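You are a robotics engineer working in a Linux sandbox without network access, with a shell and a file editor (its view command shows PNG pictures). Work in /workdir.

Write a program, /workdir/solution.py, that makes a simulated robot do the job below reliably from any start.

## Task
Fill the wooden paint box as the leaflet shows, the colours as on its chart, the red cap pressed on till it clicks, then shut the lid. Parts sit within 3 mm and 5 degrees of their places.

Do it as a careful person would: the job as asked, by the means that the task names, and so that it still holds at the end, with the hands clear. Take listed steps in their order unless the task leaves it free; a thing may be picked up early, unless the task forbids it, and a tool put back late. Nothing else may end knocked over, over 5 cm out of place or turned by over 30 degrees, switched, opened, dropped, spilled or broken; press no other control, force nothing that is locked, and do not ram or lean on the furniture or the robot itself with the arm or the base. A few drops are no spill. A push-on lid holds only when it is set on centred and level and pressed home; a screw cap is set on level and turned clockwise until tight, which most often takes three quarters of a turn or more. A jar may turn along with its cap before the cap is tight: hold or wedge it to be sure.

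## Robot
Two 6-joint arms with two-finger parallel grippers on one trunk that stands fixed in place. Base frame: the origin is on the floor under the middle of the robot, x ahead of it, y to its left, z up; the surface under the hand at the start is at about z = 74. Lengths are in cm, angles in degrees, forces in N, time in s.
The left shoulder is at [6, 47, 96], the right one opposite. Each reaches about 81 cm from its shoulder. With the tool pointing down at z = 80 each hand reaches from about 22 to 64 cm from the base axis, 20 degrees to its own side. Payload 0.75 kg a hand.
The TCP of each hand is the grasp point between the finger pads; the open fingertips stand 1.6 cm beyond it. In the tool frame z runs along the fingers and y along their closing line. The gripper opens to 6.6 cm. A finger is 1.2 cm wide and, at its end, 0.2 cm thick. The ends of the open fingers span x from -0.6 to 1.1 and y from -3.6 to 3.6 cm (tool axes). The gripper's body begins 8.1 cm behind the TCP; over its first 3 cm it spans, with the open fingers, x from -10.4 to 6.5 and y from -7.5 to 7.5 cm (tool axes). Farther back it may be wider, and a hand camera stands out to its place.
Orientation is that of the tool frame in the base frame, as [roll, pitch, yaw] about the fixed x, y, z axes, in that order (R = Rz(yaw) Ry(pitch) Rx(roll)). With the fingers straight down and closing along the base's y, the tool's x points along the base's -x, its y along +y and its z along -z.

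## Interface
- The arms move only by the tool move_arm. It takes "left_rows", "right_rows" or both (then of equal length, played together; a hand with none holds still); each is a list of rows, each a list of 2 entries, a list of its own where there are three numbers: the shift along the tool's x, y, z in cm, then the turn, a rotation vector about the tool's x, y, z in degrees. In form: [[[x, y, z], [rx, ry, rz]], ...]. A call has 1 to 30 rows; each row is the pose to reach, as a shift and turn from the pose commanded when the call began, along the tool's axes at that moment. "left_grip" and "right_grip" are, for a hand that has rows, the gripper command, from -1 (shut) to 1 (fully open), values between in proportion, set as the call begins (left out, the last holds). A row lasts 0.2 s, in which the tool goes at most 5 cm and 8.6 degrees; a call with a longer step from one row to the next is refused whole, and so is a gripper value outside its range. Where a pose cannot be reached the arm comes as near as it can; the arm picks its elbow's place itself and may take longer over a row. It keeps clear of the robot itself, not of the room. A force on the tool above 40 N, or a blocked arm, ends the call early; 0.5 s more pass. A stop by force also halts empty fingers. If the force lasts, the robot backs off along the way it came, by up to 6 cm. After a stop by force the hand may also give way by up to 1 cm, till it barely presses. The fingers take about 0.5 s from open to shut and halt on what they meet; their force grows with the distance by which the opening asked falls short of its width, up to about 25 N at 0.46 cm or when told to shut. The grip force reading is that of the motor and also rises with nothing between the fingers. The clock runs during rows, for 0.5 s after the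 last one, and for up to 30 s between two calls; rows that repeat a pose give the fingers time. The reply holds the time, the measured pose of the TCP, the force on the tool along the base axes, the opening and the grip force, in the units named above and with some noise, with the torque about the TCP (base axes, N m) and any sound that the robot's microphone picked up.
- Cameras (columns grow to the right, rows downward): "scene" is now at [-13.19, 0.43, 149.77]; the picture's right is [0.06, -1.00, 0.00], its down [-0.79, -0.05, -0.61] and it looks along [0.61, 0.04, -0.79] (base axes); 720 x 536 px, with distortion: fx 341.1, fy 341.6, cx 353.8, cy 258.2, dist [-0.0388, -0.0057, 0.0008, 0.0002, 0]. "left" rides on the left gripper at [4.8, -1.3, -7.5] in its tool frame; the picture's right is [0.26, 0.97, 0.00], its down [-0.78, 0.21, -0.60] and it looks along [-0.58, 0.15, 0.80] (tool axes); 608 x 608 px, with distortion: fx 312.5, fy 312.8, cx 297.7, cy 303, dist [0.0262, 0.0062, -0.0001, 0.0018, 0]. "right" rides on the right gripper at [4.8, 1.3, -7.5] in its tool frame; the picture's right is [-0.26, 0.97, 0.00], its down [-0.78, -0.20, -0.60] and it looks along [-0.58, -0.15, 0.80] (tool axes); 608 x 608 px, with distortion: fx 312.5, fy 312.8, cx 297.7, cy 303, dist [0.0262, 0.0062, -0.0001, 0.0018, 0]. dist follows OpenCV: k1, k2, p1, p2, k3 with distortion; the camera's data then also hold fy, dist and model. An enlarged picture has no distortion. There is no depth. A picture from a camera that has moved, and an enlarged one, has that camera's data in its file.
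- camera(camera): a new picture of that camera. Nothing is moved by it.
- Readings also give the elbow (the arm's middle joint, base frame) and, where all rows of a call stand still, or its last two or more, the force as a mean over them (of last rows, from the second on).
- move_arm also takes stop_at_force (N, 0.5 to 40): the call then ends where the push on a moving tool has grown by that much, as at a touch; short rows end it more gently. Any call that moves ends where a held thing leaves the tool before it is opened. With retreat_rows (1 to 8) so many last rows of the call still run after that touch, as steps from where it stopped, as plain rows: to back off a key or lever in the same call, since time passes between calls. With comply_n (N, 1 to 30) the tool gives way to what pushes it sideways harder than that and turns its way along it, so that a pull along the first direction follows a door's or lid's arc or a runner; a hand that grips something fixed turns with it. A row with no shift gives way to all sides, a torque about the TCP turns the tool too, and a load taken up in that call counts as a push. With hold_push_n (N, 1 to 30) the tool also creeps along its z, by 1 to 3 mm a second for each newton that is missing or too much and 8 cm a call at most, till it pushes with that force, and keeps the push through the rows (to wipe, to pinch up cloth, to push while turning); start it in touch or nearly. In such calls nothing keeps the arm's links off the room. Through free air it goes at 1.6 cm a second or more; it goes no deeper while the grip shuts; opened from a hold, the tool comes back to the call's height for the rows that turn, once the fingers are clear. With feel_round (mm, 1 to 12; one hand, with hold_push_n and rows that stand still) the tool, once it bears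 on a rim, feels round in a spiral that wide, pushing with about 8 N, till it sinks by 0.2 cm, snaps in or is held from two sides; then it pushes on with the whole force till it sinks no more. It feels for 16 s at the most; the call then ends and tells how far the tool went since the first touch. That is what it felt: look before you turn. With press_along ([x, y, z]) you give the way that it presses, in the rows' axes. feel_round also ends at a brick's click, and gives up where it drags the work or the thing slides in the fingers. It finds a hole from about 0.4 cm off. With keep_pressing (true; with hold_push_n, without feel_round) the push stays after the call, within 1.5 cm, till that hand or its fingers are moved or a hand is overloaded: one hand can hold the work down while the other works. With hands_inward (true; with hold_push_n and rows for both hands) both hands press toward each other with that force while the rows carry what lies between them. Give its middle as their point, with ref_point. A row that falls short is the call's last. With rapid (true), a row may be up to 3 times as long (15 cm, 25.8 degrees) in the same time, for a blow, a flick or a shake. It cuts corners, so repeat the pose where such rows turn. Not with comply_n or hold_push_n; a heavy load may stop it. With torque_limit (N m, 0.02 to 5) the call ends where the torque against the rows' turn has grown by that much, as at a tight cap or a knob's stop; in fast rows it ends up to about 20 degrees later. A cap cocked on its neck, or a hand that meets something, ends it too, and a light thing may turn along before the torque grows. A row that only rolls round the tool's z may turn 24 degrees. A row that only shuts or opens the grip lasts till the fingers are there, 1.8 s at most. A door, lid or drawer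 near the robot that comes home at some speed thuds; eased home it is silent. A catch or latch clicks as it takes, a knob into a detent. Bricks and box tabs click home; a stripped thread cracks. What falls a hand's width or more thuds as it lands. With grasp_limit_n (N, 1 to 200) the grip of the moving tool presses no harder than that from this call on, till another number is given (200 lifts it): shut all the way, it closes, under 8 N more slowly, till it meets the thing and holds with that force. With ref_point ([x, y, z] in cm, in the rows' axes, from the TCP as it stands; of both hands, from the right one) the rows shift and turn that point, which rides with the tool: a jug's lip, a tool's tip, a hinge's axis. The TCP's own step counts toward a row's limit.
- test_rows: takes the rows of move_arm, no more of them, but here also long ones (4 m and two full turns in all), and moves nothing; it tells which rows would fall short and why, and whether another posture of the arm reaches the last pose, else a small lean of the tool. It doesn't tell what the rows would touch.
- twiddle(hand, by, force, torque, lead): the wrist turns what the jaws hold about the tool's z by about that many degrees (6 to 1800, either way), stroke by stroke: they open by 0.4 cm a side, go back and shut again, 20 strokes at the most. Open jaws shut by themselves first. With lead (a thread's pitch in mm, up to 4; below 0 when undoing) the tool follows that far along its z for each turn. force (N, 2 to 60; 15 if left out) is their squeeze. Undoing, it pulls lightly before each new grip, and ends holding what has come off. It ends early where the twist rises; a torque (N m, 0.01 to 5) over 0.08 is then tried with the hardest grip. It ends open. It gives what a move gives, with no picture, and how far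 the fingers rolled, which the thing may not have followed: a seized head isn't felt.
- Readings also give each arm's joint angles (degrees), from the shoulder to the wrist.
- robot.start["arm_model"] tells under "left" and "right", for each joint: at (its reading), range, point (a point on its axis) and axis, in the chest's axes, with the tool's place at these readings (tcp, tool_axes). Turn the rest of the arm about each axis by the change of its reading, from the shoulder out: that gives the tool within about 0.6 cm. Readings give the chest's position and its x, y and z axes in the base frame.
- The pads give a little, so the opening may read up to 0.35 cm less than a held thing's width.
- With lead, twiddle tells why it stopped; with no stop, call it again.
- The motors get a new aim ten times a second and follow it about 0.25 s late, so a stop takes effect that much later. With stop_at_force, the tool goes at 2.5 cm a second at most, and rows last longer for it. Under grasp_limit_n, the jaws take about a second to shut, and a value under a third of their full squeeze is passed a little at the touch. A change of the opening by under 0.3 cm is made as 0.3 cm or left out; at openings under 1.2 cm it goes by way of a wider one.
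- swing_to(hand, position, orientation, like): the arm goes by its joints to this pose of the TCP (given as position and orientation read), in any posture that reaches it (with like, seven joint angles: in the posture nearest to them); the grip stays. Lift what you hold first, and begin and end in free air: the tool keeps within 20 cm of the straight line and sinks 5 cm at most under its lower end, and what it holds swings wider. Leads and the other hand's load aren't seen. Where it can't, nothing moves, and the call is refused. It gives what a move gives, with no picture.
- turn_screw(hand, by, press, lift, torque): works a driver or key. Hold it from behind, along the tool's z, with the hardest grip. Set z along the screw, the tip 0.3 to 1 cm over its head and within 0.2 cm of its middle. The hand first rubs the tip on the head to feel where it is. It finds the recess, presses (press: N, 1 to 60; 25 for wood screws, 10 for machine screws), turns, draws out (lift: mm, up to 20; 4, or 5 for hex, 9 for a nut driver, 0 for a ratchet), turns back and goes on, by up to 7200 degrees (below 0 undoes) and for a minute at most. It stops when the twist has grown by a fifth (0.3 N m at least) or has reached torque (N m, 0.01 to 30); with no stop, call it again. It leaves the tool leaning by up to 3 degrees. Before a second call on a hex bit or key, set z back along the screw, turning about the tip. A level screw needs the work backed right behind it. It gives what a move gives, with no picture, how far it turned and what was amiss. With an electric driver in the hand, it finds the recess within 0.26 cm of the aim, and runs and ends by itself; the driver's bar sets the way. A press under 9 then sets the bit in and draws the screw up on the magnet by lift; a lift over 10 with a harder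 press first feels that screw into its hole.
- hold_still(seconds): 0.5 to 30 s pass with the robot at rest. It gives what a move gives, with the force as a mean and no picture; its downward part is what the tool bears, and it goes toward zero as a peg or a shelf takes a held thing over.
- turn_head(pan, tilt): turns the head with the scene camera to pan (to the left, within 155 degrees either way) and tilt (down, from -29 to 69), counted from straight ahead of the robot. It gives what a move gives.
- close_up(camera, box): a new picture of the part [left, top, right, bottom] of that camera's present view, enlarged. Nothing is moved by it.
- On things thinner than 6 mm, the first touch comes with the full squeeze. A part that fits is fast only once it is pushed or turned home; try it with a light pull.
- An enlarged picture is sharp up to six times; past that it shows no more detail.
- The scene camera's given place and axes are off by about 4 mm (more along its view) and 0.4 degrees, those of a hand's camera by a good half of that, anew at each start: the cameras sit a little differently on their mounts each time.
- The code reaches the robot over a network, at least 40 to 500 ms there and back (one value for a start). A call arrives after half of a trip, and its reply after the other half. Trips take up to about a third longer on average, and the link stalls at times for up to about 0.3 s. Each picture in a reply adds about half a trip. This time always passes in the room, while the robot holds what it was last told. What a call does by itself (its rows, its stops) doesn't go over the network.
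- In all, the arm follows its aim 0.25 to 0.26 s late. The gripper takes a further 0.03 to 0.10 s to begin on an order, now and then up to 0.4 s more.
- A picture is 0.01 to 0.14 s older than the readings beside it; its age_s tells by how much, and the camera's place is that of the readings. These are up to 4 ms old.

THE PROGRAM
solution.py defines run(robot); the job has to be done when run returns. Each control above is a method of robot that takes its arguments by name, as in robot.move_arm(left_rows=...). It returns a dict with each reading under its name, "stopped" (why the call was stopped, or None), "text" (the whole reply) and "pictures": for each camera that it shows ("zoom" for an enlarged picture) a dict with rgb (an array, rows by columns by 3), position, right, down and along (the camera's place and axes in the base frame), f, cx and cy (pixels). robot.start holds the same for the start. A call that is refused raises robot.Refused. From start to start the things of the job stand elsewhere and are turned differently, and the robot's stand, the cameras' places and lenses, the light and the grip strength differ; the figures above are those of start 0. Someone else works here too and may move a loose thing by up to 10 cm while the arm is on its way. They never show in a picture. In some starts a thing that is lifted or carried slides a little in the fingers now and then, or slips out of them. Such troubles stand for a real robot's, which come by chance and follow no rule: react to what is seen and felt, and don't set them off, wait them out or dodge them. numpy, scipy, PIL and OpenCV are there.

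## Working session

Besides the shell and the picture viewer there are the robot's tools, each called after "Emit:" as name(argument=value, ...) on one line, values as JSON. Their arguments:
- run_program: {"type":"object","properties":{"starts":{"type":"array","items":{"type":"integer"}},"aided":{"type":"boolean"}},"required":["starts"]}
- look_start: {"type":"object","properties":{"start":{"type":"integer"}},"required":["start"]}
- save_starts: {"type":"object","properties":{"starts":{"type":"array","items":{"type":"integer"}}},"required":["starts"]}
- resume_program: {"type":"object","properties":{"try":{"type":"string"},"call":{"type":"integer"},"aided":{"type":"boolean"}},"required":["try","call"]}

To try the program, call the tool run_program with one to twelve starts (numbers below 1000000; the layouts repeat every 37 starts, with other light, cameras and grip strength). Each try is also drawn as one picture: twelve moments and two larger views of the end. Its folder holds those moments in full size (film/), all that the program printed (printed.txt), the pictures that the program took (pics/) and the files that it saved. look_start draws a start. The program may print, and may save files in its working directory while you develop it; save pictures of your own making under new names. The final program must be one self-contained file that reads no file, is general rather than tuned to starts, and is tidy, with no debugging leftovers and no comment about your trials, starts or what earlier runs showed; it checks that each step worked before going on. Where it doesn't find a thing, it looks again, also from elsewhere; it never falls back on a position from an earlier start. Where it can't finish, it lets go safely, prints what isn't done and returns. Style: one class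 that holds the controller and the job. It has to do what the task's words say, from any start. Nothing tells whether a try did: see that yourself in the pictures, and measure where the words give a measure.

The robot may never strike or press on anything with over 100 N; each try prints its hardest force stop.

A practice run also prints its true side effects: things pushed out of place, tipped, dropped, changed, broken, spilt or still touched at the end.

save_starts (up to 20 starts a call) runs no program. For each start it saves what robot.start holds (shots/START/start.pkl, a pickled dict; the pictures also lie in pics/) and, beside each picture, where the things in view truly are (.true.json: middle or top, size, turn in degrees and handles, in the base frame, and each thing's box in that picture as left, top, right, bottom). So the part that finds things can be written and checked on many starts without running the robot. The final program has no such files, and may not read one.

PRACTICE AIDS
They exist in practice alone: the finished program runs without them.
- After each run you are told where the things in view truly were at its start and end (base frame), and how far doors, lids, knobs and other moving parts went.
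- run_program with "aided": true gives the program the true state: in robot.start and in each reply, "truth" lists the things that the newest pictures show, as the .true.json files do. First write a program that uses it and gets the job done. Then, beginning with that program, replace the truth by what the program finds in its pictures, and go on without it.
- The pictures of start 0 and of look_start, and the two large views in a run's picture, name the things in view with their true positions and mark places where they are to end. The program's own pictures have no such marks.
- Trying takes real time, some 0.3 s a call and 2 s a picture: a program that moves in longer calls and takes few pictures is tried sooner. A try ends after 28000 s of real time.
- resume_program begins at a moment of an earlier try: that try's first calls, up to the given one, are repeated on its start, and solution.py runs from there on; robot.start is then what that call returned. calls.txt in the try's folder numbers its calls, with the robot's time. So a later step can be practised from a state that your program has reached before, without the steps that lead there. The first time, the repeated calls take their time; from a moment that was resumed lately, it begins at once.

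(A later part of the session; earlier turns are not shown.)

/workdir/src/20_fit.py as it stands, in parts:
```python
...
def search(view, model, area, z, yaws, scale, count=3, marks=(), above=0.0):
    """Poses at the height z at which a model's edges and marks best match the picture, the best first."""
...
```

View /workdir/view/a.png

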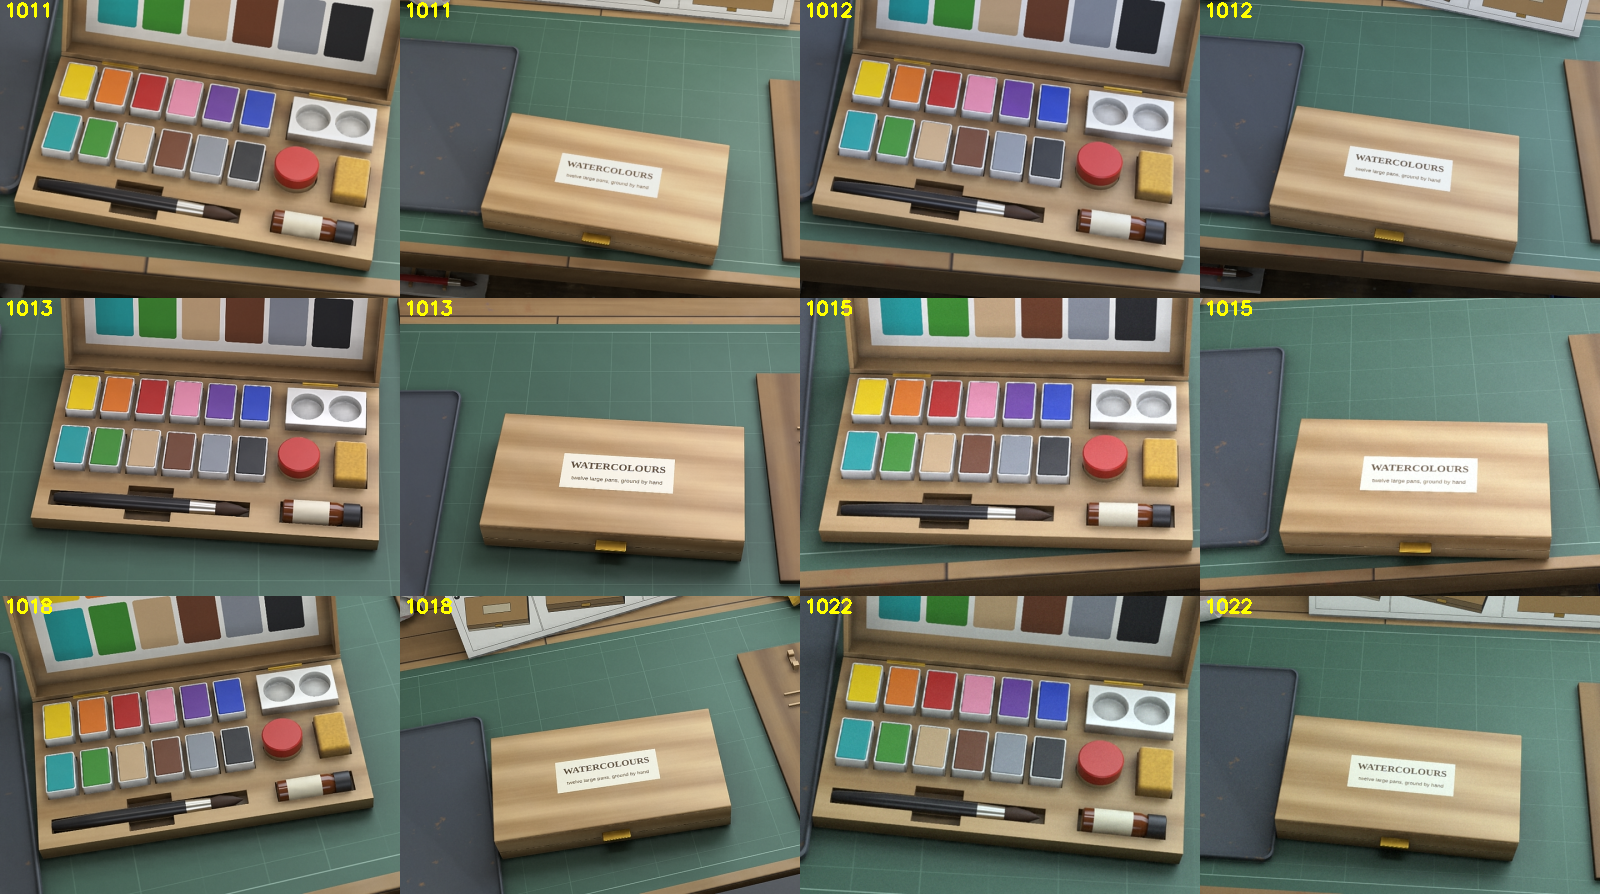

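```bash
cd /workdir && grep -E "dish" runs/043_start1022/log.txt | cut -c1-170 | head -30; grep -E "dish" runs/043_start1013/log.txt | cut -c1-170 | head -30; sed -n '/ 927.7/,/ 988.9/p' runs/043_start1012/log.txt | cut -c1-150 | grep -vE "^ *[0-9.]+ #[0-9]+ (over|settled|pushed|sunk)"; grep -E "yellow" runs/043_start1012/log.txt | head -12 | cut -c1-150; cat src/40_parts.py
```

```text
 138.9 #62 merit dish 0.75 [ 43.94 -41.87  75.39] tilt 0 | 0.23 [ 44.54 -44.91  75.37] tilt 0 | 0.21 [ 45.62 -43.02  75.33] tilt 0 |
 212.6 #90 merit dish 0.74 [ 43.94 -41.87  75.39] tilt 0 | 0.23 [ 44.54 -44.9   75.37] tilt 0 | 0.20 [ 45.63 -43.05  75.3 ] tilt 0 |
1038.0 #569 PLAN dish right az 0 lean -7 cost 0.9 stage None
1050.7 #573 sight dish [0.33 0.22 1.91] [179.9  -0.1   0. ] met 0.99 n 257 disc 0.05 tilt 180
1050.7 #573 ERR dish the dish seems hard to get at
1057.4 #576 PLAN dish right az 0 lean -7 cost 1.0 stage None
1067.7 #579 sight dish [0.33 0.2  1.9 ] [179.9  -0.   -0. ] met 0.99 n 256 disc 0.06 tilt 180
1067.7 #579 PLAN dish left az 0 lean -45 cost inf stage None
1067.7 #579 ERR dish no hold was found for the dish
1101.6 #582 PLAN dish right az 0 lean -7 cost 2.1 stage None
1111.3 #585 sight dish [0.32 0.21 1.89] [179.9  -0.   -0.1] met 0.99 n 257 disc 0.06 tilt 180
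1111.3 #585 PLAN dish left az 0 lean -45 cost inf stage None
1111.3 #585 ERR dish no hold was found for the dish
1141.9 #588 PLAN dish right az 0 lean -7 cost 1.5 stage None
1151.8 #591 sight dish [0.32 0.19 1.89] [179.9  -0.   -0. ] met 1.00 n 258 disc 0.05 tilt 180
1151.8 #591 PLAN dish left az 0 lean -45 cost inf stage None
1151.8 #591 ERR dish no hold was found for the dish
1184.3 #594 PLAN dish right az 0 lean -7 cost 1.3 stage None
1195.0 #597 sight dish [-0.41 -0.22  0.2 ] [ 0.1  0.  -0. ] met 0.87 n 408 disc 0.06 
1198.3 #600 sight dish [-0.01  0.01 -0.02] [-0.2 -0.1 -0. ] met 0.81 n 308 disc 0.09 
1201.6 #602 grip dish [-0.03 -0.1  -0.1 ] [0.1 0.2 0.2]
1210.0 #607 load dish [ 0.12 -0.    0.07] [-0.3 -0.2  0.3] met 0.80 n 268 disc 0.13 
1214.3 #610 over dish (1, -1) corner [-0.39  0.24  0.2 ] rot [ 6.   3.6 -0.3] F [8.7, 12.0, -5.5] w 3.7 q [ 50.  43.  77.  -9.  58. -31.] trim [-0.15 -0.25  0.17 -0.08 -0
1217.9 #613 settled dish (1, -1) corner [-0.25  0.35 -0.25] rot [6.2 3.3 0.3] F [-5.1, -7.0, 2.7] w 3.7 q [ 50.  44.  77.  -9.  57. -31.] trim [-0.21 -0.06  0.1   0.06 -0
1219.4 #614 pushed dish (1, -1) corner [ 0.1  -0.04 -0.35] rot [ 6.1  3.7 -0.1] F [12.2, 12.4, -4.8] w 3.7 q [ 49.  43.  79.  -9.  56. -31.] trim [-0.21 -0.06  0.1   0.06
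1221.1 #615 sunk dish (1, -1) corner [ 0.07 -0.03 -0.68] rot [ 6.   3.8 -0.1] F [-0.5, -3.2, 6.6] w 3.7 q [ 49.  43.  79.  -9.  55. -31.] trim [-0.21 -0.06  0.1   0.06 -0
1223.5 #616 seat dish (1, -1) corner [ 0.08 -0.05 -0.8 ] rot [-0.2  0.3 -0.7] F [-9.8, -10.0, 7.5] w 3.7 q [ 48.  48.  70.  -5.  66. -35.] trim [-0.21 -0.06  0.1   0.06 -
1230.7 #622 seated dish [-0.   -0.01 -0.01] [-0.   0.3 -0.7] met 0.86 n 326 disc 0.08 
1230.7 #622 snug dish snug 0.86 loose 0.86 discord 0.08 [-0.   -0.01 -0.01] [-0.   0.3 -0.7]
1236.7 #625 seated dish [0.05 0.02 0.03] [ 0.2 -0.1 -0.8] met 0.82 n 330 disc 0.09 
1028.2 #534 PLAN dish right az 0 lean -7 cost 1.7 stage None
1035.4 #537 sight dish [ 0.13 -0.14  2.04] [  -0.1 -179.9    0.2] met 1.00 n 258 disc 0.00 tilt 180
1035.4 #537 ERR dish the dish seems hard to get at
1042.0 #540 PLAN dish right az 0 lean -7 cost 1.8 stage None
1052.7 #543 sight dish [ 0.14 -0.17  1.99] [  -0.2 -180.     0.4] met 0.99 n 257 disc 0.05 tilt 180
1052.7 #543 PLAN dish left az 0 lean -45 cost inf stage None
1052.7 #543 ERR dish no hold was found for the dish
1078.5 #546 PLAN dish right az 0 lean -7 cost 3.5 stage None
1089.1 #549 sight dish [ 0.12 -0.15  1.99] [  -0.2 -180.     0.3] met 1.00 n 258 disc 0.04 tilt 180
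1089.1 #549 PLAN dish left az 0 lean -45 cost inf stage None
1089.1 #549 ERR dish no hold was found for the dish
1118.5 #552 PLAN dish right az 0 lean -7 cost 2.7 stage None
1133.3 #556 sight dish [-0.17  0.14  1.98] [-179.3    0.2    1.1] met 0.99 n 344 disc 0.00 tilt 179
1133.3 #556 PLAN dish left az 0 lean -45 cost inf stage None
1133.3 #556 ERR dish no hold was found for the dish
1165.4 #560 PLAN dish right az 180 lean 7 cost 6.1 stage None
1176.2 #563 sight dish [-0.1   0.16  1.99] [179.8  -0.1   0.2] met 0.99 n 345 disc 0.00 tilt 180
1176.2 #563 PLAN dish left az 0 lean -45 cost inf stage None
1176.2 #563 ERR dish no hold was found for the dish
1202.8 #566 PLAN dish right az 0 lean -7 cost 5.2 stage None
1213.5 #569 sight dish [ 0.13 -0.18  0.32] [-0.2  0.  -0.1] met 0.81 n 308 disc 0.02 
1218.3 #572 sight dish [-0.01  0.01 -0.04] [-0.1  0.1  0. ] met 0.80 n 304 disc 0.05 
1223.4 #575 grip dish [-0.1   0.05 -0.04] [-0.  -0.2  0.1]
1232.7 #580 load dish [-0.03  0.02  0.02] [ 0.3 -0.1  0.1] met 0.78 n 263 disc 0.07 
1237.1 #583 over dish (-1, -1) corner [0.26 0.27 0.3 ] rot [ 6.1 -3.5  0.3] F [-4.9, -5.2, -3.6] w 3.7 q [ 52.  57.  51. -12.  78. -31.] trim [-0.19  0.21 -0.38 -0.02  0.
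1242.2 #587 settled dish (-1, -1) corner [ 0.43  0.42 -0.34] rot [ 6.  -3.7 -0.2] F [-1.2, -2.1, -2.1] w 3.7 q [ 52.  57.  51. -12.  78. -30.] trim [ 0.06  0.2  -0.45 -0.
1243.8 #588 pushed dish (-1, -1) corner [-0.17 -0.11 -0.32] rot [ 5.6 -3.4 -0.5] F [-1.3, -9.4, 5.7] w 3.7 q [ 53.  58.  49. -11.  78. -30.] trim [ 0.06  0.2  -0.45 -0.1 
1245.5 #589 sunk dish (-1, -1) corner [-0.15 -0.13 -0.85] rot [ 5.1 -2.8 -0.7] F [-5.0, -15.1, 7.8] w 3.7 q [ 53.  58.  50. -11.  77. -30.] trim [ 0.06  0.2  -0.45 -0.1  
1248.0 #590 seat dish (-1, -1) corner [-0.2  -0.19 -0.79] rot [-0.1  0.1 -0.4] F [-1.7, -4.0, 5.8] w 3.7 q [ 50.  59.  49.  -5.  78. -34.] trim [ 0.06  0.2  -0.45 -0.1   
1257.8 #596 seated dish [-0.04 -0.02  0.03] [-0.1  0.5  0. ] met 0.82 n 310 disc 0.05 
 927.7 #573 box box [-0.11 -0.08 -0.02] [-0. -0.  0.] met 0.94 n 988  
 927.7 #573 seated pot [0.06 0.05 0.02] [-0.1 -0.1 -0. ] met 0.88 n 339 disc 0.06 
 927.7 #573 snug pot snug 0.88 loose 0.88 discord 0.05 [0.06 0.05 0.02] [-0.1 -0.1 -0. ]
 927.7 #573 PLAN pad right az 90 lean -7 cost 0.3 stage None
 933.8 #576 sight pad [0.25 0.19 0.3 ] [ 5.3  2.  -1.5] met 0.97 n 184 disc 0.09 
 936.7 #579 sight pad [ 0.02 -0.    0.  ] [-0.7 -0.3  0. ] met 0.98 n 184 disc 0.11 
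 940.0 #582 grip pad [-0.07  0.   -0.03] [-0.  -0.4  0.1]
 954.1 #588 load pad [ 0.16 -0.27 -0.05] [-0.7  0.2 -0.1] met 0.82 n 108 disc 0.14 tilt 15
 954.1 #588 box box [ 0.06 -0.06  0.07] [-0.2  0.3  0.1] met 0.94 n 510  
 965.8 #597 seat pad (1, 1) corner [ 0.44  0.21 -1.01] rot [-0.4 -0.3 -0.5] F [-7.0, -7.5, 5.5] w 2.18 q [  46.   40.   87.   -8.   52. -125.] trim [-
 972.9 #603 box box [-0.34 -0.11 -0.01] [ 0.3  0.1 -0. ] met 0.94 n 587  
 972.9 #603 edge pad rival 0.58
 972.9 #603 seated pad [-0.02  0.04 -0.12] [ 7.1  0.3 -0.2] met 0.88 n 87 disc 0.10 
 972.9 #603 snug pad snug 0.77 loose 0.88 discord 0.09 [-0.02  0.04 -0.12] [ 7.1  0.3 -0.2]
 988.9 #607 box box [-0.09 -0.06  0.1 ] [ 0.1 -0.   0.2] met 0.87 n 251  
 178.0 #90 PLAN yellow left az 90 lean -7 cost 1.2 stage None
 219.0 #94 sight yellow [ 0.12 -0.02 -0.15] [-0.1  0.4  0.1] met 0.83 n 341 disc 0.12 
 221.9 #97 sight yellow [-0.41  0.04 -0.01] [ 0.  -0.2  0.5] met 0.15 n 56 disc 0.60 
 221.9 #97 ERR yellow the yellow has moved
 232.1 #102 PLAN yellow left az 90 lean -7 cost 1.2 stage None
 242.9 #105 sight yellow [-0.04 -0.09 -0.21] [-0.2 -0.5  0.3] met 0.93 n 342 disc 0.12 
 245.9 #108 sight yellow [-0.    0.01  0.  ] [ 0.1  0.1 -0. ] met 0.81 n 333 disc 0.16 
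 249.9 #111 grip yellow [0.11 0.03 0.06] [-0.1  0.2  0.1]
 262.6 #117 load yellow [ 0.01 -0.1   0.13] [-0.7  0.4  0.1] met 0.88 n 281 disc 0.10 tilt 11
 265.2 #119 over yellow (1, -1) corner [-0.33  0.3   0.17] rot [ 5.8  9.7 -0.2] F [-1.3, 1.0, 1.9] w 2.28 q [  49.   52.   60.  -19.   61. -126.] trim
 267.4 #121 settled yellow (1, -1) corner [-0.23  0.3  -0.31] rot [ 6.1  9.2 -0.3] F [2.1, -3.0, 1.6] w 2.28 q [  49.   53.   61.  -19.   60. -126.] t
 268.7 #122 pushed yellow (1, -1) corner [ 0.07 -0.31 -0.3 ] rot [5.2 9.3 0.7] F [-7.7, 14.9, 2.2] w 2.28 q [  50.   53.   60.  -19.   61. -125.] trim
def solid(profile, core=(0, 0), frame=np.eye(4), step=0.08, crease=0.6):
    """The edge model of a body whose level sections lie a radius outside a core rectangle.

    The profile runs from the underside's middle to the top's: rows of radius, height and the
    shade of the surface up to the next row (1 light, -1 dark, 0 either).
    """
    radius, height, shade = np.array(profile, float).T
    angles = np.radians(np.add.outer(np.arange(4) * 90, np.linspace(0, 90, 13)).ravel())
    out = np.column_stack([np.cos(angles), np.sin(angles), 0 * angles])
    centres = np.repeat([(i * core[0], j * core[1], 0) for i, j in ((1, 1), (-1, 1), (-1, -1), (1, -1))], 13, 0)
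    corners = centres + radius[:, None, None] * out + height[:, None, None] * Z
    middle = unit(out + np.roll(out, -1, 0))
    normals = unit(np.diff(height)[:, None, None] * middle - np.diff(radius)[:, None, None] * Z)
    shades = np.broadcast_to(shade[:-1, None, None], normals.shape)
    rings = [corners[1:-1], np.roll(corners, -1, 1)[1:-1], normals[:-1], normals[1:], shades[:-1], shades[1:]]
    ribs = [corners[:-1], corners[1:], np.roll(normals, 1, 1), normals, shades, shades]
    table = np.vstack([np.stack(edges, 2).reshape(-1, 6, 3) for edges in (rings, ribs)])
    ends = np.cumsum(norm(table[:, 1] - table[:, 0]))
    marks = np.arange(step / 2, ends[-1], step)
    index = np.searchsorted(ends, marks)
    start, end, normal1, normal2, shade1, shade2 = table[index].transpose(1, 0, 2)
    along = unit(end - start)
    points = end - (ends[index] - marks)[:, None] * along
    outward = unit(normal1 + normal2)
    marked = (shade1 != shade2)[:, 0] | ((normal1 * normal2).sum(1) < crease)
    onward = np.cross(outward, along) * np.sign(shade2 - shade1)

    def edges(eye):
        sight = unit(carry(inv(frame), eye) - points)
        front1, front2 = (normal1 * sight).sum(1) > 0, (normal2 * sight).sum(1) > 0
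        lighter = np.where((front1 & front2)[:, None], onward, -outward * np.where(front1[:, None], shade1, shade2))
        probes = points + np.array([0.3, 0.7, 1.2])[:, None, None] * sight
        hidden = (norm(np.maximum(np.abs(probes[..., :2]) - core, 0))
                  < np.interp(probes[..., 2], height, radius, 0, 0) - 0.05).any(0)
        shown = ((front1 != front2) | front1 & marked) & ~hidden
        return moved(frame, np.column_stack([points, along, lighter])[shown])

    return edges


def block(size, place, step):
    """The edge model of a block that stands on a place."""
    return solid([(0, 0, 0), (0.05, 0, 0), (0.05, size[2], 0), (0, size[2], 0)],
                 (size[0] / 2 - 0.05, size[1] / 2 - 0.05), pose(place), step)


LID_PIECES = (block((BOX_LENGTH, BOX_WIDTH, LID_DEPTH), (0, -BOX_WIDTH / 2, 0), 0.2),
              block((TAB_WIDTH, 1.2, 0.3), (0, -BOX_WIDTH - 0.6, 0.95), 0.1))


def lid_edges(eye):
    return np.vstack([piece(eye) for piece in LID_PIECES])


def lying(radius):
    """The frame of a round part that lies along x."""
    return pose(radius * Z, turn(Y, 90))


def with_wells(body):
    """The mixing dish's edges: its body's and the rims of its two oval wells."""
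    well = ring(0, 0, 1.7, 1.0, count=60) * np.tile([1.36, 1.25, 1], 3)
    wells = np.vstack([moved(pose(x * X), well) for x in (-1.55, 1.55)])
    return lambda eye: np.vstack([body(eye), wells]) if eye[2] > 3 else body(eye)


def on_top(colours, *points):
    """Marks on a part's upper side."""
    return [(np.array(point), Z, colours) for point in points]


def round_about(colours, size, under=None):
    """Marks in the middle of a part's sides, and on its underside."""
    sides = [(way * size / 2 + size[2] / 2 * Z, way, colours) for way in (X, Y, -X, -Y)]
    return sides + [(y * size[1] * Y, -Z, under or colours) for y in (-0.25, 0.25)]


def with_sheen(colour):
    """A glossy colour as it looks in the shade, where it mirrors the room."""
    return tuple(0.65 * np.array(colour) + 22)


def pan(paints):
    """A paint pan that holds one of these paints."""
    size = (2.4, 3.8, 1.7)
    return Record(size=size, period=180, azimuths=SQUARE, pinch=1.25, force=200, bite=0.3, play=0.05,
                  marks=on_top(paints, (0, -1, 1.7), (0, 1, 1.7)) + round_about(WHITE, size),
                  edges=solid([(0, 0, 0), (0.16, 0, 0), (0.16, 1.7, 1), (0.06, 1.7, -1), (0, 1.7, 0)], (1.04, 1.74)))


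PAINTS = dict(yellow=(238, 203, 41), orange=(220, 118, 46), red=(195, 56, 53), pink=(228, 141, 170),
              purple=(117, 73, 158), blue=(57, 76, 190), teal=(51, 152, 152), green=(74, 145, 60),
              beige=(212, 174, 133), brown=(108, 66, 47), grey=(140, 141, 147), black=(51, 50, 50))
WHITE, CREAM = ((250, 250, 250),), ((250, 245, 228),)
BLACK, STEEL = ((56, 55, 58),), ((70, 71, 76), (130, 132, 138))
FOAM, RED = ((243, 203, 114), (235, 175, 90)), ((180, 52, 45), (230, 85, 85), (246, 130, 130))
SQUARE, ROUND = (0, 90, 180, 270), range(0, 360, 30)
LEANS = np.arange(-135, 136, 7.5)
ANY_PAN = pan(tuple(PAINTS.values()))
PARTS = {name: pan((paint, with_sheen(paint))) for name, paint in PAINTS.items()}
PARTS['pot'] = Record(size=(3.2, 3.2, 2.0), period=30, azimuths=ROUND, pinch=0.85, force=200, bite=0.3, play=0.05,
                      marks=on_top(STEEL, (0, -0.6, 2), (0, 0.6, 2)) + round_about(STEEL + ((170, 140, 105), (120, 150, 135)), (3.2, 3.2, 1.6)),
                      edges=solid([(0, 0, 0), (1.6, 0, 0), (1.6, 1.3, 0), (1.4, 1.3, 0), (1.4, 1.84, 0),
                                   (1.29, 2, 0), (0, 2, 0)], crease=0.95))
PARTS['pad'] = Record(size=(2.6, 3.8, 1.9), period=180, azimuths=SQUARE, pinch=1.05, force=4, bite=0.45, play=0.05,
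                      marks=on_top(FOAM, (0, -1.1, 1.9), (0, 1.1, 1.9)) + round_about(FOAM, (2.6, 3.8, 1.9)),
                      edges=solid([(0, 0, 0), (0.15, 0.04, 0), (0.26, 0.15, 0), (0.3, 0.3, 0), (0.3, 1.6, 0),
                                   (0.26, 1.75, 0), (0.15, 1.86, 0), (0, 1.9, 0), (-0.1, 1.9, 0)], (1.0, 1.6)))
PARTS['dish'] = Record(size=(6.6, 3.8, 1.7), period=180, azimuths=(0, 180), pinch=1.15, force=200, bite=0.3, play=0.05,
                       marks=on_top(WHITE, (0, 1.3, 1.7), (0, -1.3, 1.7), (2.7, 1.3, 1.7), (-2.7, -1.3, 1.7))
                       + round_about(WHITE, (6.6, 3.8, 1.7)),
                       edges=with_wells(solid([(0, 0, 1), (0.03, 0, 1), (0.03, 1.7, 1), (0, 1.7, 1)], (3.27, 1.87))))
PARTS['cap'] = Record(size=(3.3, 3.3, 1.0), period=30, azimuths=ROUND, pinch=0.35, force=200, bite=0.3, play=0.05,
                      marks=on_top(RED, (1, 0, 1), (-0.5, 0.9, 1), (-0.5, -0.9, 1)) + round_about(RED, (3.3, 3.3, 1.0)),
                      edges=solid([(0, 0, 0), (1.655, 0, 0), (1.655, 0.92, 0), (1.56, 1.02, 0.1), (0, 1.02, 0)]))
PARTS['vial'] = Record(size=(6.0, 1.8, 1.8), period=360, azimuths=(0, 180), pinch=0.6, force=200, bite=0.55, play=0.2,
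                       marks=on_top(CREAM, (-1.6, 0, 1.7), (0, 0, 1.7)) + on_top(STEEL, (2.4, 0, 1.7)),
                       edges=solid([(0, -3, 0), (0.79, -3, 0), (0.91, -2.85, 0), (0.92, -2.21, 1), (0.92, 0.61, 0),
                                    (0.9, 1.1, 0), (0.77, 1.69, -1), (0.89, 1.69, -1), (0.89, 2.93, -1), (0.82, 3, -1),
                                    (0, 3, 0)], frame=lying(0.9)))
PARTS['brush'] = Record(size=(15.4, 1.15, 1.15), period=360, azimuths=(0, 180), pinch=0.3, force=200, bite=0.65, play=0.2,
                        marks=on_top(BLACK, (-3, 0, 0.6), (2, 0, 0.6)) + on_top(WHITE + CREAM, (4, 0, 0.9))
                        + on_top(((82, 63, 54),), (6, 0, 0.6)),
                        edges=solid([(0, -7.7, -1), (0.37, -7.7, -1), (0.52, -5, -1), (0.56, -2, -1), (0.58, 2.97, 0),
                                     (0.53, 5, -1), (0.5, 5.9, -1), (0.29, 6.8, -1), (0.03, 7.7, 0)],
                                    frame=lying(0.575), step=0.15))


def marks_at(part, T):
    """The marks of a part that lies at T, darker where they face away from the sky."""
    marks = []
    for point, normal, colours in part.marks:
        light = 1.0 if T[2, :3] @ normal > 0.6 else 0.55
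        marks.append((carry(T, point), T[:3, :3] @ normal, tuple(tuple(light * np.array(c)) for c in colours)))
    return marks


def discord(view, part, T):
    """How far the picture's colours are from those of the marks of a part that lies at T."""
    offs = []
    for point, _, colours in facing(marks_at(part, T), view.pose[:3, 3]):
        patch = pixels(view, [[point + (x, y, 0) for x, y in product((-0.1, 0, 0.1), repeat=2)]])
        if showing(view, patch).all():
            offs.append(min(0.6, unlike(np.median(sample(view.image, patch)[0], 0), colours, view.cast)))
    return np.mean(offs or [0.3])


def likeness(view, part, found):
    """How well a fit of a part matches the picture's edges and colours."""
    return found.met - 2 * discord(view, part, found.pose)


def leeway(part, shifts, tilt, yaw):
    """How far a part may be off, without the turn that a round one doesn't show."""
    turns = (tilt * (part.period != 360), tilt, yaw * (part.period != 30))
    return freedom(pose(part.size[2] / 2 * Z), shifts, turns)


def resting(part, R):
    """The pose of a part with these axes that touches level ground, with its middle over the origin."""
    return pose(np.abs(R[2]) @ part.size / 2 * Z, R) @ pose(-part.size[2] / 2 * Z)


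def attitudes(part):
    """The ways in which a part may lie on level ground: upright, upside down, on a side."""
    if part.period == 360:
        return [np.eye(4)]
    sides = [axis for axis, length in ((X, part.size[1]), (Y, part.size[0])) if length < 2.5 * part.size[2]]
    return [resting(part, R) for R in [np.eye(3), turn(X, 180)] + [turn(axis, 90) for axis in sides[:1 + (part.period != 30)]]]


def askew(part):
    """The ways in which a part may lean on a board's edge."""
    axes = {30: [X], 180: [X, Y], 360: []}[part.period]
    return [raised(resting(part, turn(axis, degrees)), -0.5) for axis in axes for degrees in (15, 30)]


def guesses_of(view, area, part, rest, count):
    """The likeliest poses in an area of a part that lies in an attitude."""
    span = part.period if abs(rest[2, 2]) > 0.99 else 360
    found = search(view, lambda eye: moved(rest, part.edges(carry(inv(rest), eye))[::3]), area, TABLE + 0.5,
                   np.arange(0, span, 30 if span == 30 else min(7.5, 45 / part.size[0])), 6, count,
                   marks_at(part, rest), carry(rest, hull_points(part.size))[:, 2].max())
    return [Record(pose=guess.pose @ rest, score=guess.score, view=view) for guess in found]


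def sightings(tiles, part, rest, count, taken):
    """The likeliest poses in tiles (view, area) of parts of one shape and attitude, off the taken blocks."""
    guesses = [guess for tile in tiles for guess in guesses_of(*tile, part, rest, count)]
    found, middle, most = [], part.size[2] / 2 * Z, count + len(tiles) - 1
    level = inv(rest) @ pose(carry(rest, middle))
    for guess in sorted(guesses, key=lambda guess: -guess.score):
        spot, view = carry(guess.pose, middle), guess.view
        if len(found) == most or gap(spot[None], taken) < 0.4 or any(norm(seen.spot - spot) < 2 for seen in found):
            continue
        seen = fit(view, guess.pose, part.edges, freedom(level, (0.2, 0.2, 0.1), (0, 0, 3)))
        if seen.met < 0.8:
            tilted = fit(view, seen.pose, part.edges, leeway(part, 0.2, 10, 5))
            seen = tilted if tilted.met > seen.met + 0.1 else seen
        shown = showing(view, pixels(view, [carry(seen.pose, hull_points(part.size))])).mean()
        rarity = np.interp(tilt_of(rest), (0, 15, 30, 90), (0, 0.06, 0.08, 0.25))
        found.append(Record(pose=seen.pose, spot=carry(seen.pose, middle), view=view,
                            merit=seen.met * shown + guess.score - rarity))
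    return found


def rolls_of(part, T):
    """The poses that look like T: the pad may be turned over, and a part that lies on its round side rolled."""
    middle = part.size[2] / 2 * Z
    if part.period != 360:
        return [T] + [T @ about(middle, turn(Y, 180))] * (part is PARTS['pad'])
    across = unit(np.cross(Z, T[:3, 0]))
    level = pose(carry(T, middle), np.column_stack([T[:3, 0], across, np.cross(T[:3, 0], across)]))
    return [level @ pose(R=turn(X, roll)) @ pose(-middle) for roll in range(-30, 31, 6)]


def grasp_of(part, azimuth, lean):
    """The tool's pose in a part's frame."""
    height = part.pinch if abs(lean) < 90 else part.size[2] - part.pinch
    return tips_at(height * Z, leaning(azimuth, lean))


def width_in(part, grasp):
    """How wide a part is between the fingers."""
    return part.size[0] if part.period == 30 else part.size[np.abs(grasp[:3, 1]).argmax()]


def seat_of(name):
    """A part's pose in the box's frame once it is in its place."""
    if name == 'cap':
        return seat_of('pot') @ pose((PARTS['pot'].size[2] - NECK_HEIGHT) * Z)
    return pose((*POCKETS[name][:2], -POCKET_DEPTH))


def way_of(name, corner):
    """The level direction in which a part is pushed to find the side of its place."""
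    way = np.array([corner[0], corner[1] * (PARTS[name].period != 360), 0.0])
    return unit(way) if PARTS[name].period == 30 else way


def low_corner(name, corner):
    """The point of a part that goes first: a corner that finds the pocket's wall, or the cap's side that hooks the neck."""
    return way_of(name, corner) * PARTS[name].size * (-0.5 if name == 'cap' else 0.5)


def depth_of(name):
    return NECK_HEIGHT if name == 'cap' else POCKET_DEPTH


def entry(name, corner, shift, depth, share=1.0):
    """A part's pose in the box's frame on its way in: shifted toward its stop, one corner at a depth, tilted by a share."""
    part, low = PARTS[name], low_corner(name, corner)
    rise = 0.6 if name == 'cap' else part.bite + 0.1
    tilt = turn(np.cross(Z, 2 * low * rise / np.square(part.size)), np.degrees(share))
    return seat_of(name) @ pose(shift * way_of(name, corner) + (depth_of(name) - depth) * Z) @ about(low, tilt)


def misfit(name, off):
    """How far a part that is off its seat by this pose lies beyond its play, or sticks up."""
    part = PARTS[name]
    rim = np.array(list(product((-0.5, 0.5), (-0.5, 0.5), [0]))) * part.size
    aside = carry(off, part.size[2] / 2 * Z)[:2]
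    return max(np.abs(aside).max() - part.play, np.abs(carry(off, rim)[:, 2]).max() / 1.5)
```

```bash
cd /workdir && python3 - <<'E'
import glob,re,collections,numpy as np
d=collections.defaultdict(list)
for f in sorted(glob.glob('runs/04[0-3]_*/log.txt'))+sorted(glob.glob('runs/03[5-9]_*/log.txt')):
    L=open(f).read().split('\n')
    for a,b in zip(L,L[1:]):
        m=re.search(r'PLAN (\w+)',a); n=re.search(r'sight (\w+) .* met ([\d.]+) n (\d+) disc ([\d.]+)(.*)',b)
        if m and n and m[1]==n[1]:
            k=m[1] if m[1] in('pot','cap','dish','pad','vial','brush') else 'pan'
            d[k].append((float(n[2]),float(n[4]),n[5].strip(),f.split('/')[1]))
for k,v in d.items():
    v.sort(); print(k,len(v),np.percentile([x[0] for x in v],[5,25,50]).round(2)); print('   ',v[:7])
E
cat src/20_fit.py
```

```text
pan 493 [0.63 0.73 0.83]
    [(0.09, 0.38, '', '041_start1003'), (0.11, 0.39, '', '040_start1014'), (0.11, 0.6, '', '037_start199'), (0.16, 0.6, '', '037_start208'), (0.35, 0.6, 'tilt 12', '037_start208'), (0.37, 0.28, 'tilt 12', '037_start208'), (0.38, 0.43, '', '037_start208')]
pot 44 [0.22 0.72 0.8 ]
    [(0.09, 0.07, 'tilt 30', '037_start187'), (0.18, 0.26, 'tilt 90', '040_start1017'), (0.22, 0.24, 'tilt 83', '040_start1017'), (0.24, 0.28, 'tilt 88', '040_start1017'), (0.26, 0.24, 'tilt 98', '040_start1017'), (0.37, 0.17, 'tilt 97', '040_start1017'), (0.38, 0.6, '', '040_start1017')]
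pad 39 [0.58 0.95 0.98]
    [(0.56, 0.14, 'tilt 19', '040_start208'), (0.57, 0.16, 'tilt 32', '037_start208'), (0.58, 0.12, 'tilt 17', '042_start1022'), (0.81, 0.06, '', '042_start1007'), (0.87, 0.15, 'tilt 92', '043_start1022'), (0.88, 0.12, 'tilt 27', '037_start207'), (0.93, 0.23, 'tilt 90', '037_start208')]
dish 45 [0.76 0.81 0.84]
    [(0.75, 0.03, '', '037_start207'), (0.75, 0.06, '', '040_start1016'), (0.75, 0.06, '', '043_start1011'), (0.79, 0.01, '', '037_start199'), (0.8, 0.02, '', '042_start1009'), (0.81, 0.02, '', '043_start1013'), (0.81, 0.03, '', '040_start208')]
cap 43 [0.6  0.8  0.96]
    [(0.56, 0.1, 'tilt 20', '040_start1017'), (0.59, 0.1, 'tilt 19', '040_start1017'), (0.6, 0.06, '', '040_start1017'), (0.6, 0.09, 'tilt 20', '040_start1017'), (0.61, 0.08, 'tilt 19', '040_start1017'), (0.61, 0.1, 'tilt 20', '040_start1017'), (0.64, 0.07, 'tilt 24', '037_start200')]
vial 37 [0.72 0.75 0.79]
    [(0.72, 0.06, '', '041_start1017'), (0.72, 0.06, '', '041_start1035'), (0.72, 0.07, '', '037_start187'), (0.73, 0.06, '', '042_start1001'), (0.73, 0.07, '', '040_start1017'), (0.73, 0.1, '', '037_start187'), (0.74, 0.06, '', '040_start1035')]
brush 36 [0.68 0.75 0.78]
    [(0.58, 0.11, 'tilt 19', '042_start1004'), (0.66, 0.15, 'tilt 9', '041_start1035'), (0.69, 0.11, 'tilt 18', '042_start1004'), (0.73, 0.09, '', '037_start200'), (0.73, 0.1, '', '037_start207'), (0.74, 0.1, '', '040_start1014'), (0.74, 0.12, '', '041_start1000')]
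def view_of(picture):
    """A picture with its lens and with the camera's pose as it is read."""
    axes = np.column_stack([picture['right'], picture['down'], picture['along']])
    image = np.asarray(picture['rgb'], np.float32)
    return Record(image=image, hidden=np.zeros(image.shape[:2], np.float32), cast=np.ones(3),
                  pose=pose(picture['position'], Rotation.from_matrix(axes).as_matrix()),
                  focal=np.array([picture['f'], picture.get('fy', picture['f'])]),
                  centre=np.array([picture['cx'], picture['cy']]),
                  dist=np.asarray(picture.get('dist', np.zeros(5)), float))


def altered(view, **changes):
    return Record(**{**vars(view), **changes})


def project(view, points):
    """Pixels of points that are given in the camera's frame."""
    depth = np.maximum(points[..., 2], 0.2)
    x, y = np.clip(points[..., 0] / depth, -2, 2), np.clip(points[..., 1] / depth, -2, 2)
    k1, k2, p1, p2 = view.dist[:4]
    r2 = np.minimum(x * x + y * y, 3.0)
    gain = 1 + k1 * r2 + k2 * r2 * r2
    return np.stack([x * gain + 2 * p1 * x * y + p2 * (r2 + 2 * x * x),
                     y * gain + 2 * p2 * x * y + p1 * (r2 + 2 * y * y)], -1) * view.focal + view.centre


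def pixels(view, points):
    """Pixels of points that are given in the base frame."""
    return project(view, carry(inv(view.pose), points))


def sample(image, uv):
    uv = np.asarray(uv, np.float32)
    return cv2.remap(image, uv[..., 0], uv[..., 1], cv2.INTER_LINEAR, borderMode=cv2.BORDER_REPLICATE)


def inside(view, uv, border=3):
    height, width = view.image.shape[:2]
    return ((uv >= border) & (uv < np.array([width, height]) - border - 1)).all(-1)


def showing(view, uv):
    """Which pixels lie in the picture and behind nothing that is known to hide it."""
    return inside(view, uv) & (sample(view.hidden, uv) < 0.5)


def line(a, b, lighter=(0, 0, 0), step=0.25, gap=0.15):
    """Samples along an edge: rows of place, direction and the side that looks lighter, if known."""
    a, b = np.asarray(a, float), np.asarray(b, float)
    length = norm(b - a)
    shares = np.linspace(gap, length - gap, max(2, int(length / step))) / length
    rest = np.tile(np.r_[(b - a) / length, lighter], (len(shares), 1))
    return np.column_stack([a + shares[:, None] * (b - a), rest])


def outline(corners, z, outward=0, **spacing):
    """Edges of a level anticlockwise polygon; outward is 1 if it is lighter outside, -1 if inside."""
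    corners = [np.array([x, y, z]) for x, y in corners]
    return np.vstack([line(a, b, outward * np.cross(unit(b - a), Z), **spacing)
                      for a, b in zip(corners, corners[1:] + corners[:1])])


def rectangle(x, y, length, width):
    return [(x + i * length / 2, y + j * width / 2) for i, j in ((-1, -1), (1, -1), (1, 1), (-1, 1))]


def ring(x, y, z, radius, outward=0, count=40):
    a = np.arange(count) * 2 * np.pi / count
    out = np.column_stack([np.cos(a), np.sin(a), 0 * a])
    return np.column_stack([radius * out + [x, y, z], np.cross(Z, out), outward * out])


def moved(T, edges):
    return np.column_stack([carry(T, edges[:, :3]), edges[:, 3:6] @ T[:3, :3].T, edges[:, 6:9] @ T[:3, :3].T])


def behind(points, eye, T, size, margin=0.0):
    """Which points are hidden from the eye by a block that stands on the pose T."""
    half = np.asarray(size) / 2
    a, b = carry(inv(T), eye) - half * Z, carry(inv(T), points) - half * Z
    way = np.where(np.abs(b - a) < 1e-9, 1e-9, b - a)
    t1, t2 = (-half - margin - a) / way, (half + margin - a) / way
    near, far = np.minimum(t1, t2).max(-1), np.maximum(t1, t2).min(-1)
    return (near < far) & (near < 1) & (far > 0)


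def freedom(frame, shifts, turns):
    """How far a thing may be off: shifts along and turns about a frame's axes, as twists (v, w)."""
    origin, axes = frame[:3, 3], frame[:3, :3].T
    twists = [np.r_[axis * s, 0, 0, 0] for axis, s in zip(axes, np.broadcast_to(shifts, 3)) if s]
    for axis, degrees in zip(axes, np.broadcast_to(turns, 3)):
        if degrees:
            w = axis * np.radians(degrees)
            twists.append(np.r_[np.cross(origin, w), w])
    return np.array(twists)


def edge_scan(view, T, edges, twists, reach, stride):
    """Contrast across each model edge, and how many pixels each twist moves that edge."""
    C = inv(view.pose) @ T
    points = carry(C, edges[:, :3])
    uv = project(view, points)

    def image_way(ways):
        return (project(view, points + 0.01 * ways @ C[:3, :3].T) - uv) / 0.01

    along = unit(image_way(edges[:, 3:6]))
    across = along[:, ::-1] * [1, -1]
    lighter = np.sign((image_way(edges[:, 6:9]) * across).sum(1))
    gain = np.column_stack([(image_way(t[:3] + np.cross(t[3:], edges[:, :3])) * across).sum(1)
                            for t in twists])
    offsets = np.arange(-reach - 1, reach + 2) * stride
    spots = uv[:, None] + offsets[:, None] * across[:, None]
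    image = cv2.GaussianBlur(view.image, (0, 0), 0.7 * stride)
    strip = sum(sample(image, spots + k * stride * along[:, None]) for k in (-2, -1, 0, 1, 2)) / 5
    slope = (strip[:, 2:] - strip[:, :-2]) / (strip[:, 1:-1].mean(2, keepdims=True) / 2 + 60)
    signed = slope.mean(2) * lighter[:, None]
    contrast = np.where(lighter[:, None] == 0, norm(slope) / np.sqrt(3), np.maximum(signed, -0.25 * signed))
    valid = showing(view, spots[:, 1:-1])
    return contrast * valid, gain, valid[:, reach] & (points[:, 2] > 0.5)


def fit(view, guess, model, twists, slop=1.0):
    """Pose at which a model's edges lie on the picture's edges.

    model(eye) gives the edges that show from that place in its frame; twists, in that frame too,
    tell how far off the guess may be. The result tells the share of the edges that were met
    within slop pixels.
    """
    rng = np.random.default_rng(0)
    state = np.zeros(len(twists))
    result = Record(pose=guess, met=0.0, count=0)

    def scan(reach, stride):
        T = guess @ twisted(state @ twists)
        edges = model(carry(inv(T), view.pose[:3, 3]))
        if len(edges) < 8:
            return None
        contrast, gain, shown = edge_scan(view, T, edges, twists, reach, stride)
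        return (contrast[shown], gain[shown], edges[shown]) if shown.sum() >= 8 else None

    first = scan(2, 1)
    if first is None:
        return result
    span = np.percentile(norm(first[1]), 80)
    scale = 1.0
    while span * scale > 1.2:
        stride = max(1.0, span * scale / 10)
        found = scan(32, stride)
        if found is None:
            return result
        contrast, gain, _ = found
        keep = rng.permutation(len(gain))[:350]
        contrast, gain = contrast[keep], gain[keep] / stride
        score = (contrast / (contrast + 0.06)).astype(np.float32)
        rows = np.arange(len(gain))
        mean, root = np.zeros(len(state)), scale * np.eye(len(state))
        for blur in (2.5, 2.0, 1.5, 1.2, 1.0, 1.0):
            soft = cv2.GaussianBlur(score, (0, 0), blur, sigmaY=0.01)
            soft = np.pad(soft - soft.mean(1, keepdims=True), ((0, 0), (1, 1)))
            tries = mean + rng.standard_normal((1500, len(state))) @ root.T
            total = soft[rows, np.clip(np.rint(tries @ gain.T).astype(int) + 33, 0, 66)].sum(1)
            best = tries[np.argsort(0.4 * ((tries + state) ** 2).sum(1) - total)[:40]]
            mean = best[:12].mean(0)
            root = np.linalg.cholesky(1.3 * np.cov(best.T).reshape(len(state), -1) + 1e-5 * np.eye(len(state)))
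        state = state + mean
        scale *= 0.3
    for reach, limit in ((6, 4.0), (4, 2.5), (3, 1.6), (3, 1.3)):
        found = scan(reach, 1)
        if found is None:
            return result
        contrast, gain, edges = found
        rows, steps = np.arange(len(gain)), np.arange(1 - reach, reach)
        middle = contrast[:, 1:-1]
        peaks = middle * ((middle >= contrast[:, :-2]) & (middle > contrast[:, 2:]) & (contrast[:, :-2] > 0))
        k = (np.sqrt(peaks) * np.exp(-0.5 * (steps / limit) ** 2)).argmax(1)
        before, peak, after = contrast[rows, k], contrast[rows, k + 1], contrast[rows, k + 2]
        miss = steps[k] + np.clip(0.5 * (before - after) / np.minimum(before - 2 * peak + after, -1e-6), -1, 1)
        trust = np.clip((peaks[rows, k] - 0.015) / 0.06, 0, 1)
        change = np.zeros(len(state))
        for _ in range(5):
            rest = miss - gain @ change
            w = trust / (1 + (2.5 * rest / limit) ** 2) ** 2
            normal = gain.T @ (gain * w[:, None]) + np.eye(len(state))
            change = np.linalg.solve(normal, gain.T @ (w * miss) - state)
        state = state + change
    met = (trust > 0.15) & (np.abs(rest) < slop)
    return Record(pose=guess @ twisted(state @ twists), met=met.mean(), count=int(met.sum()), edges=edges, hit=met)


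def best_fit(view, model, tries, enough, slop=1.0):
    """The best of several fits from a guess with its twists; the first that meets enough edges will do."""
    best = None
    for guess, twists in tries:
        found = fit(view, guess, model, twists, slop)
        best = found if best is None or found.met > best.met + 0.03 else best
        if best.met > enough:
            break
    return best


def plan_view(view, area, z, scale):
    """A picture redrawn from above on a level plane: its points, its colours and what shows."""
    xs, ys = np.arange(area[0], area[1], 1 / scale), np.arange(area[2], area[3], 1 / scale)
    points = np.stack(np.broadcast_arrays(xs[:, None], ys, float(z)), -1)
    uv = pixels(view, points)
    density = view.focal[0] / norm(points.mean((0, 1)) - view.pose[:3, 3]) / scale
    return points, sample(cv2.GaussianBlur(view.image, (0, 0), 0.3 + 0.35 * density), uv), showing(view, uv)


def edge_maps(image, shown):
    """For 16 directions, how well each spot fits an edge that is lighter that way, then any edge."""
    level = np.log(image + 30)
    dx, dy = (cv2.Sobel(level, cv2.CV_32F, i, 1 - i).transpose(2, 0, 1).copy() / 4 for i in (0, 1))
    slopes = [dx * float(np.cos(a)) + dy * float(np.sin(a)) for a in np.arange(8) * np.pi / 8]
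    sizes = [np.sqrt((slope * slope).sum(0)) for slope in slopes]
    signed, plain = [], []
    for k in range(16):
        across, along = sizes[k % 8], sizes[(k + 4) % 8]
        scale = shown / (across + along + 0.25)
        signed.append((np.maximum(slopes[k % 8].sum(0) * (0.58 if k < 8 else -0.58), 0) - along / 2) * scale)
        plain.append((across - along) * scale)
    return [cv2.GaussianBlur(m, (0, 0), 0.7) for m in signed + plain]


def tone(colours):
    """Colours as their shares of red, green and blue, and their brightness with less weight."""
    level = np.float32(colours).sum(-1, keepdims=True) + 30
    return np.concatenate([3 * (np.float32(colours) + 10) / level, 0.28 * np.log(level)], -1)


def unlike(colours, choices, cast):
    """How far colours are from the nearest of some choices, as a camera with this colour cast shows them."""
    tones = tone(colours)
    return np.min([norm(tones - choice) for choice in tone(np.minimum(cast * choices, 255))], 0)


def facing(marks, eye):
    """The marks (point, normal, colours that it may have) that show well from the eye."""
    return [mark for mark in marks if unit(eye - mark[0]) @ mark[1] > 0.3]


def search(view, model, area, z, yaws, scale, count=3, marks=(), above=0.0):
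    """Poses at the height z at which a model's edges and marks best match the picture, the best first."""
    eye, level = view.pose[:3, 3], z + above
    middle = np.array([(area[0] + area[1]) / 2, (area[2] + area[3]) / 2, z])

    def shadow(points):
        return (eye + (points - eye) * ((level - eye[2]) / (points[:, 2:] - eye[2])) - middle)[:, :2] * scale

    templates, palettes = [], list({colours for _, _, colours in marks})
    for yaw in yaws:
        T = flat(*middle, yaw)
        edges = moved(T, model(carry(inv(T), eye)))
        spots = shadow(edges[:, :3])
        across = (shadow(edges[:, :3] + 0.01 * edges[:, 3:6]) - spots)[:, ::-1] * [1, -1]
        lighter = np.sign(((shadow(edges[:, :3] + 0.01 * edges[:, 6:]) - spots) * across).sum(1))
        way = np.rint(np.arctan2(across[:, 1], across[:, 0]) * 8 / np.pi) + 8 * (lighter < 0)
        rows = [np.column_stack([spots, way % 16 + 16 * (lighter == 0)])]
        rows += [np.c_[shadow(carry(T, [point])), 32 + palettes.index(colours)]
                 for point, _, colours in facing(marks, carry(inv(T), eye))]
        templates.append(np.rint(np.vstack(rows)).astype(int))
    border = max(np.abs(t[:, :2]).max(initial=0) for t in templates) + 1
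    points, image, shown = plan_view(view, np.add(area, np.array([-1, 1, -1, 1]) * border / scale), level, scale)
    maps = edge_maps(image, shown)
    for colours in palettes:
        likely = np.exp(-(unlike(image, colours, view.cast) / 0.3) ** 2)
        maps.append(cv2.GaussianBlur(np.where(shown, 0.25 + 0.75 * likely, 0.5), (0, 0), 0.15 * scale))
    core = np.s_[border:-border, border:-border]
    rows, columns = shown[core].shape
    scores = np.zeros((len(yaws), rows, columns), np.float32)
    for score, template in zip(scores, templates):
        for i, j, k in template + [border, border, 0]:
            (np.add if k < 32 else np.multiply)(score, maps[k][i:i + rows, j:j + columns], out=score)
        score /= max(len(template), 20)
    best, found = scores.max(0), []
    for _ in range(count):
        i, j = np.unravel_index(best.argmax(), best.shape)
        found.append(Record(pose=flat(*points[core][i, j, :2], z, yaws[scores[:, i, j].argmax()]), score=best[i, j]))
        cv2.circle(best, (int(j), int(i)), int(2 * scale), -1, -1)
    return found
```

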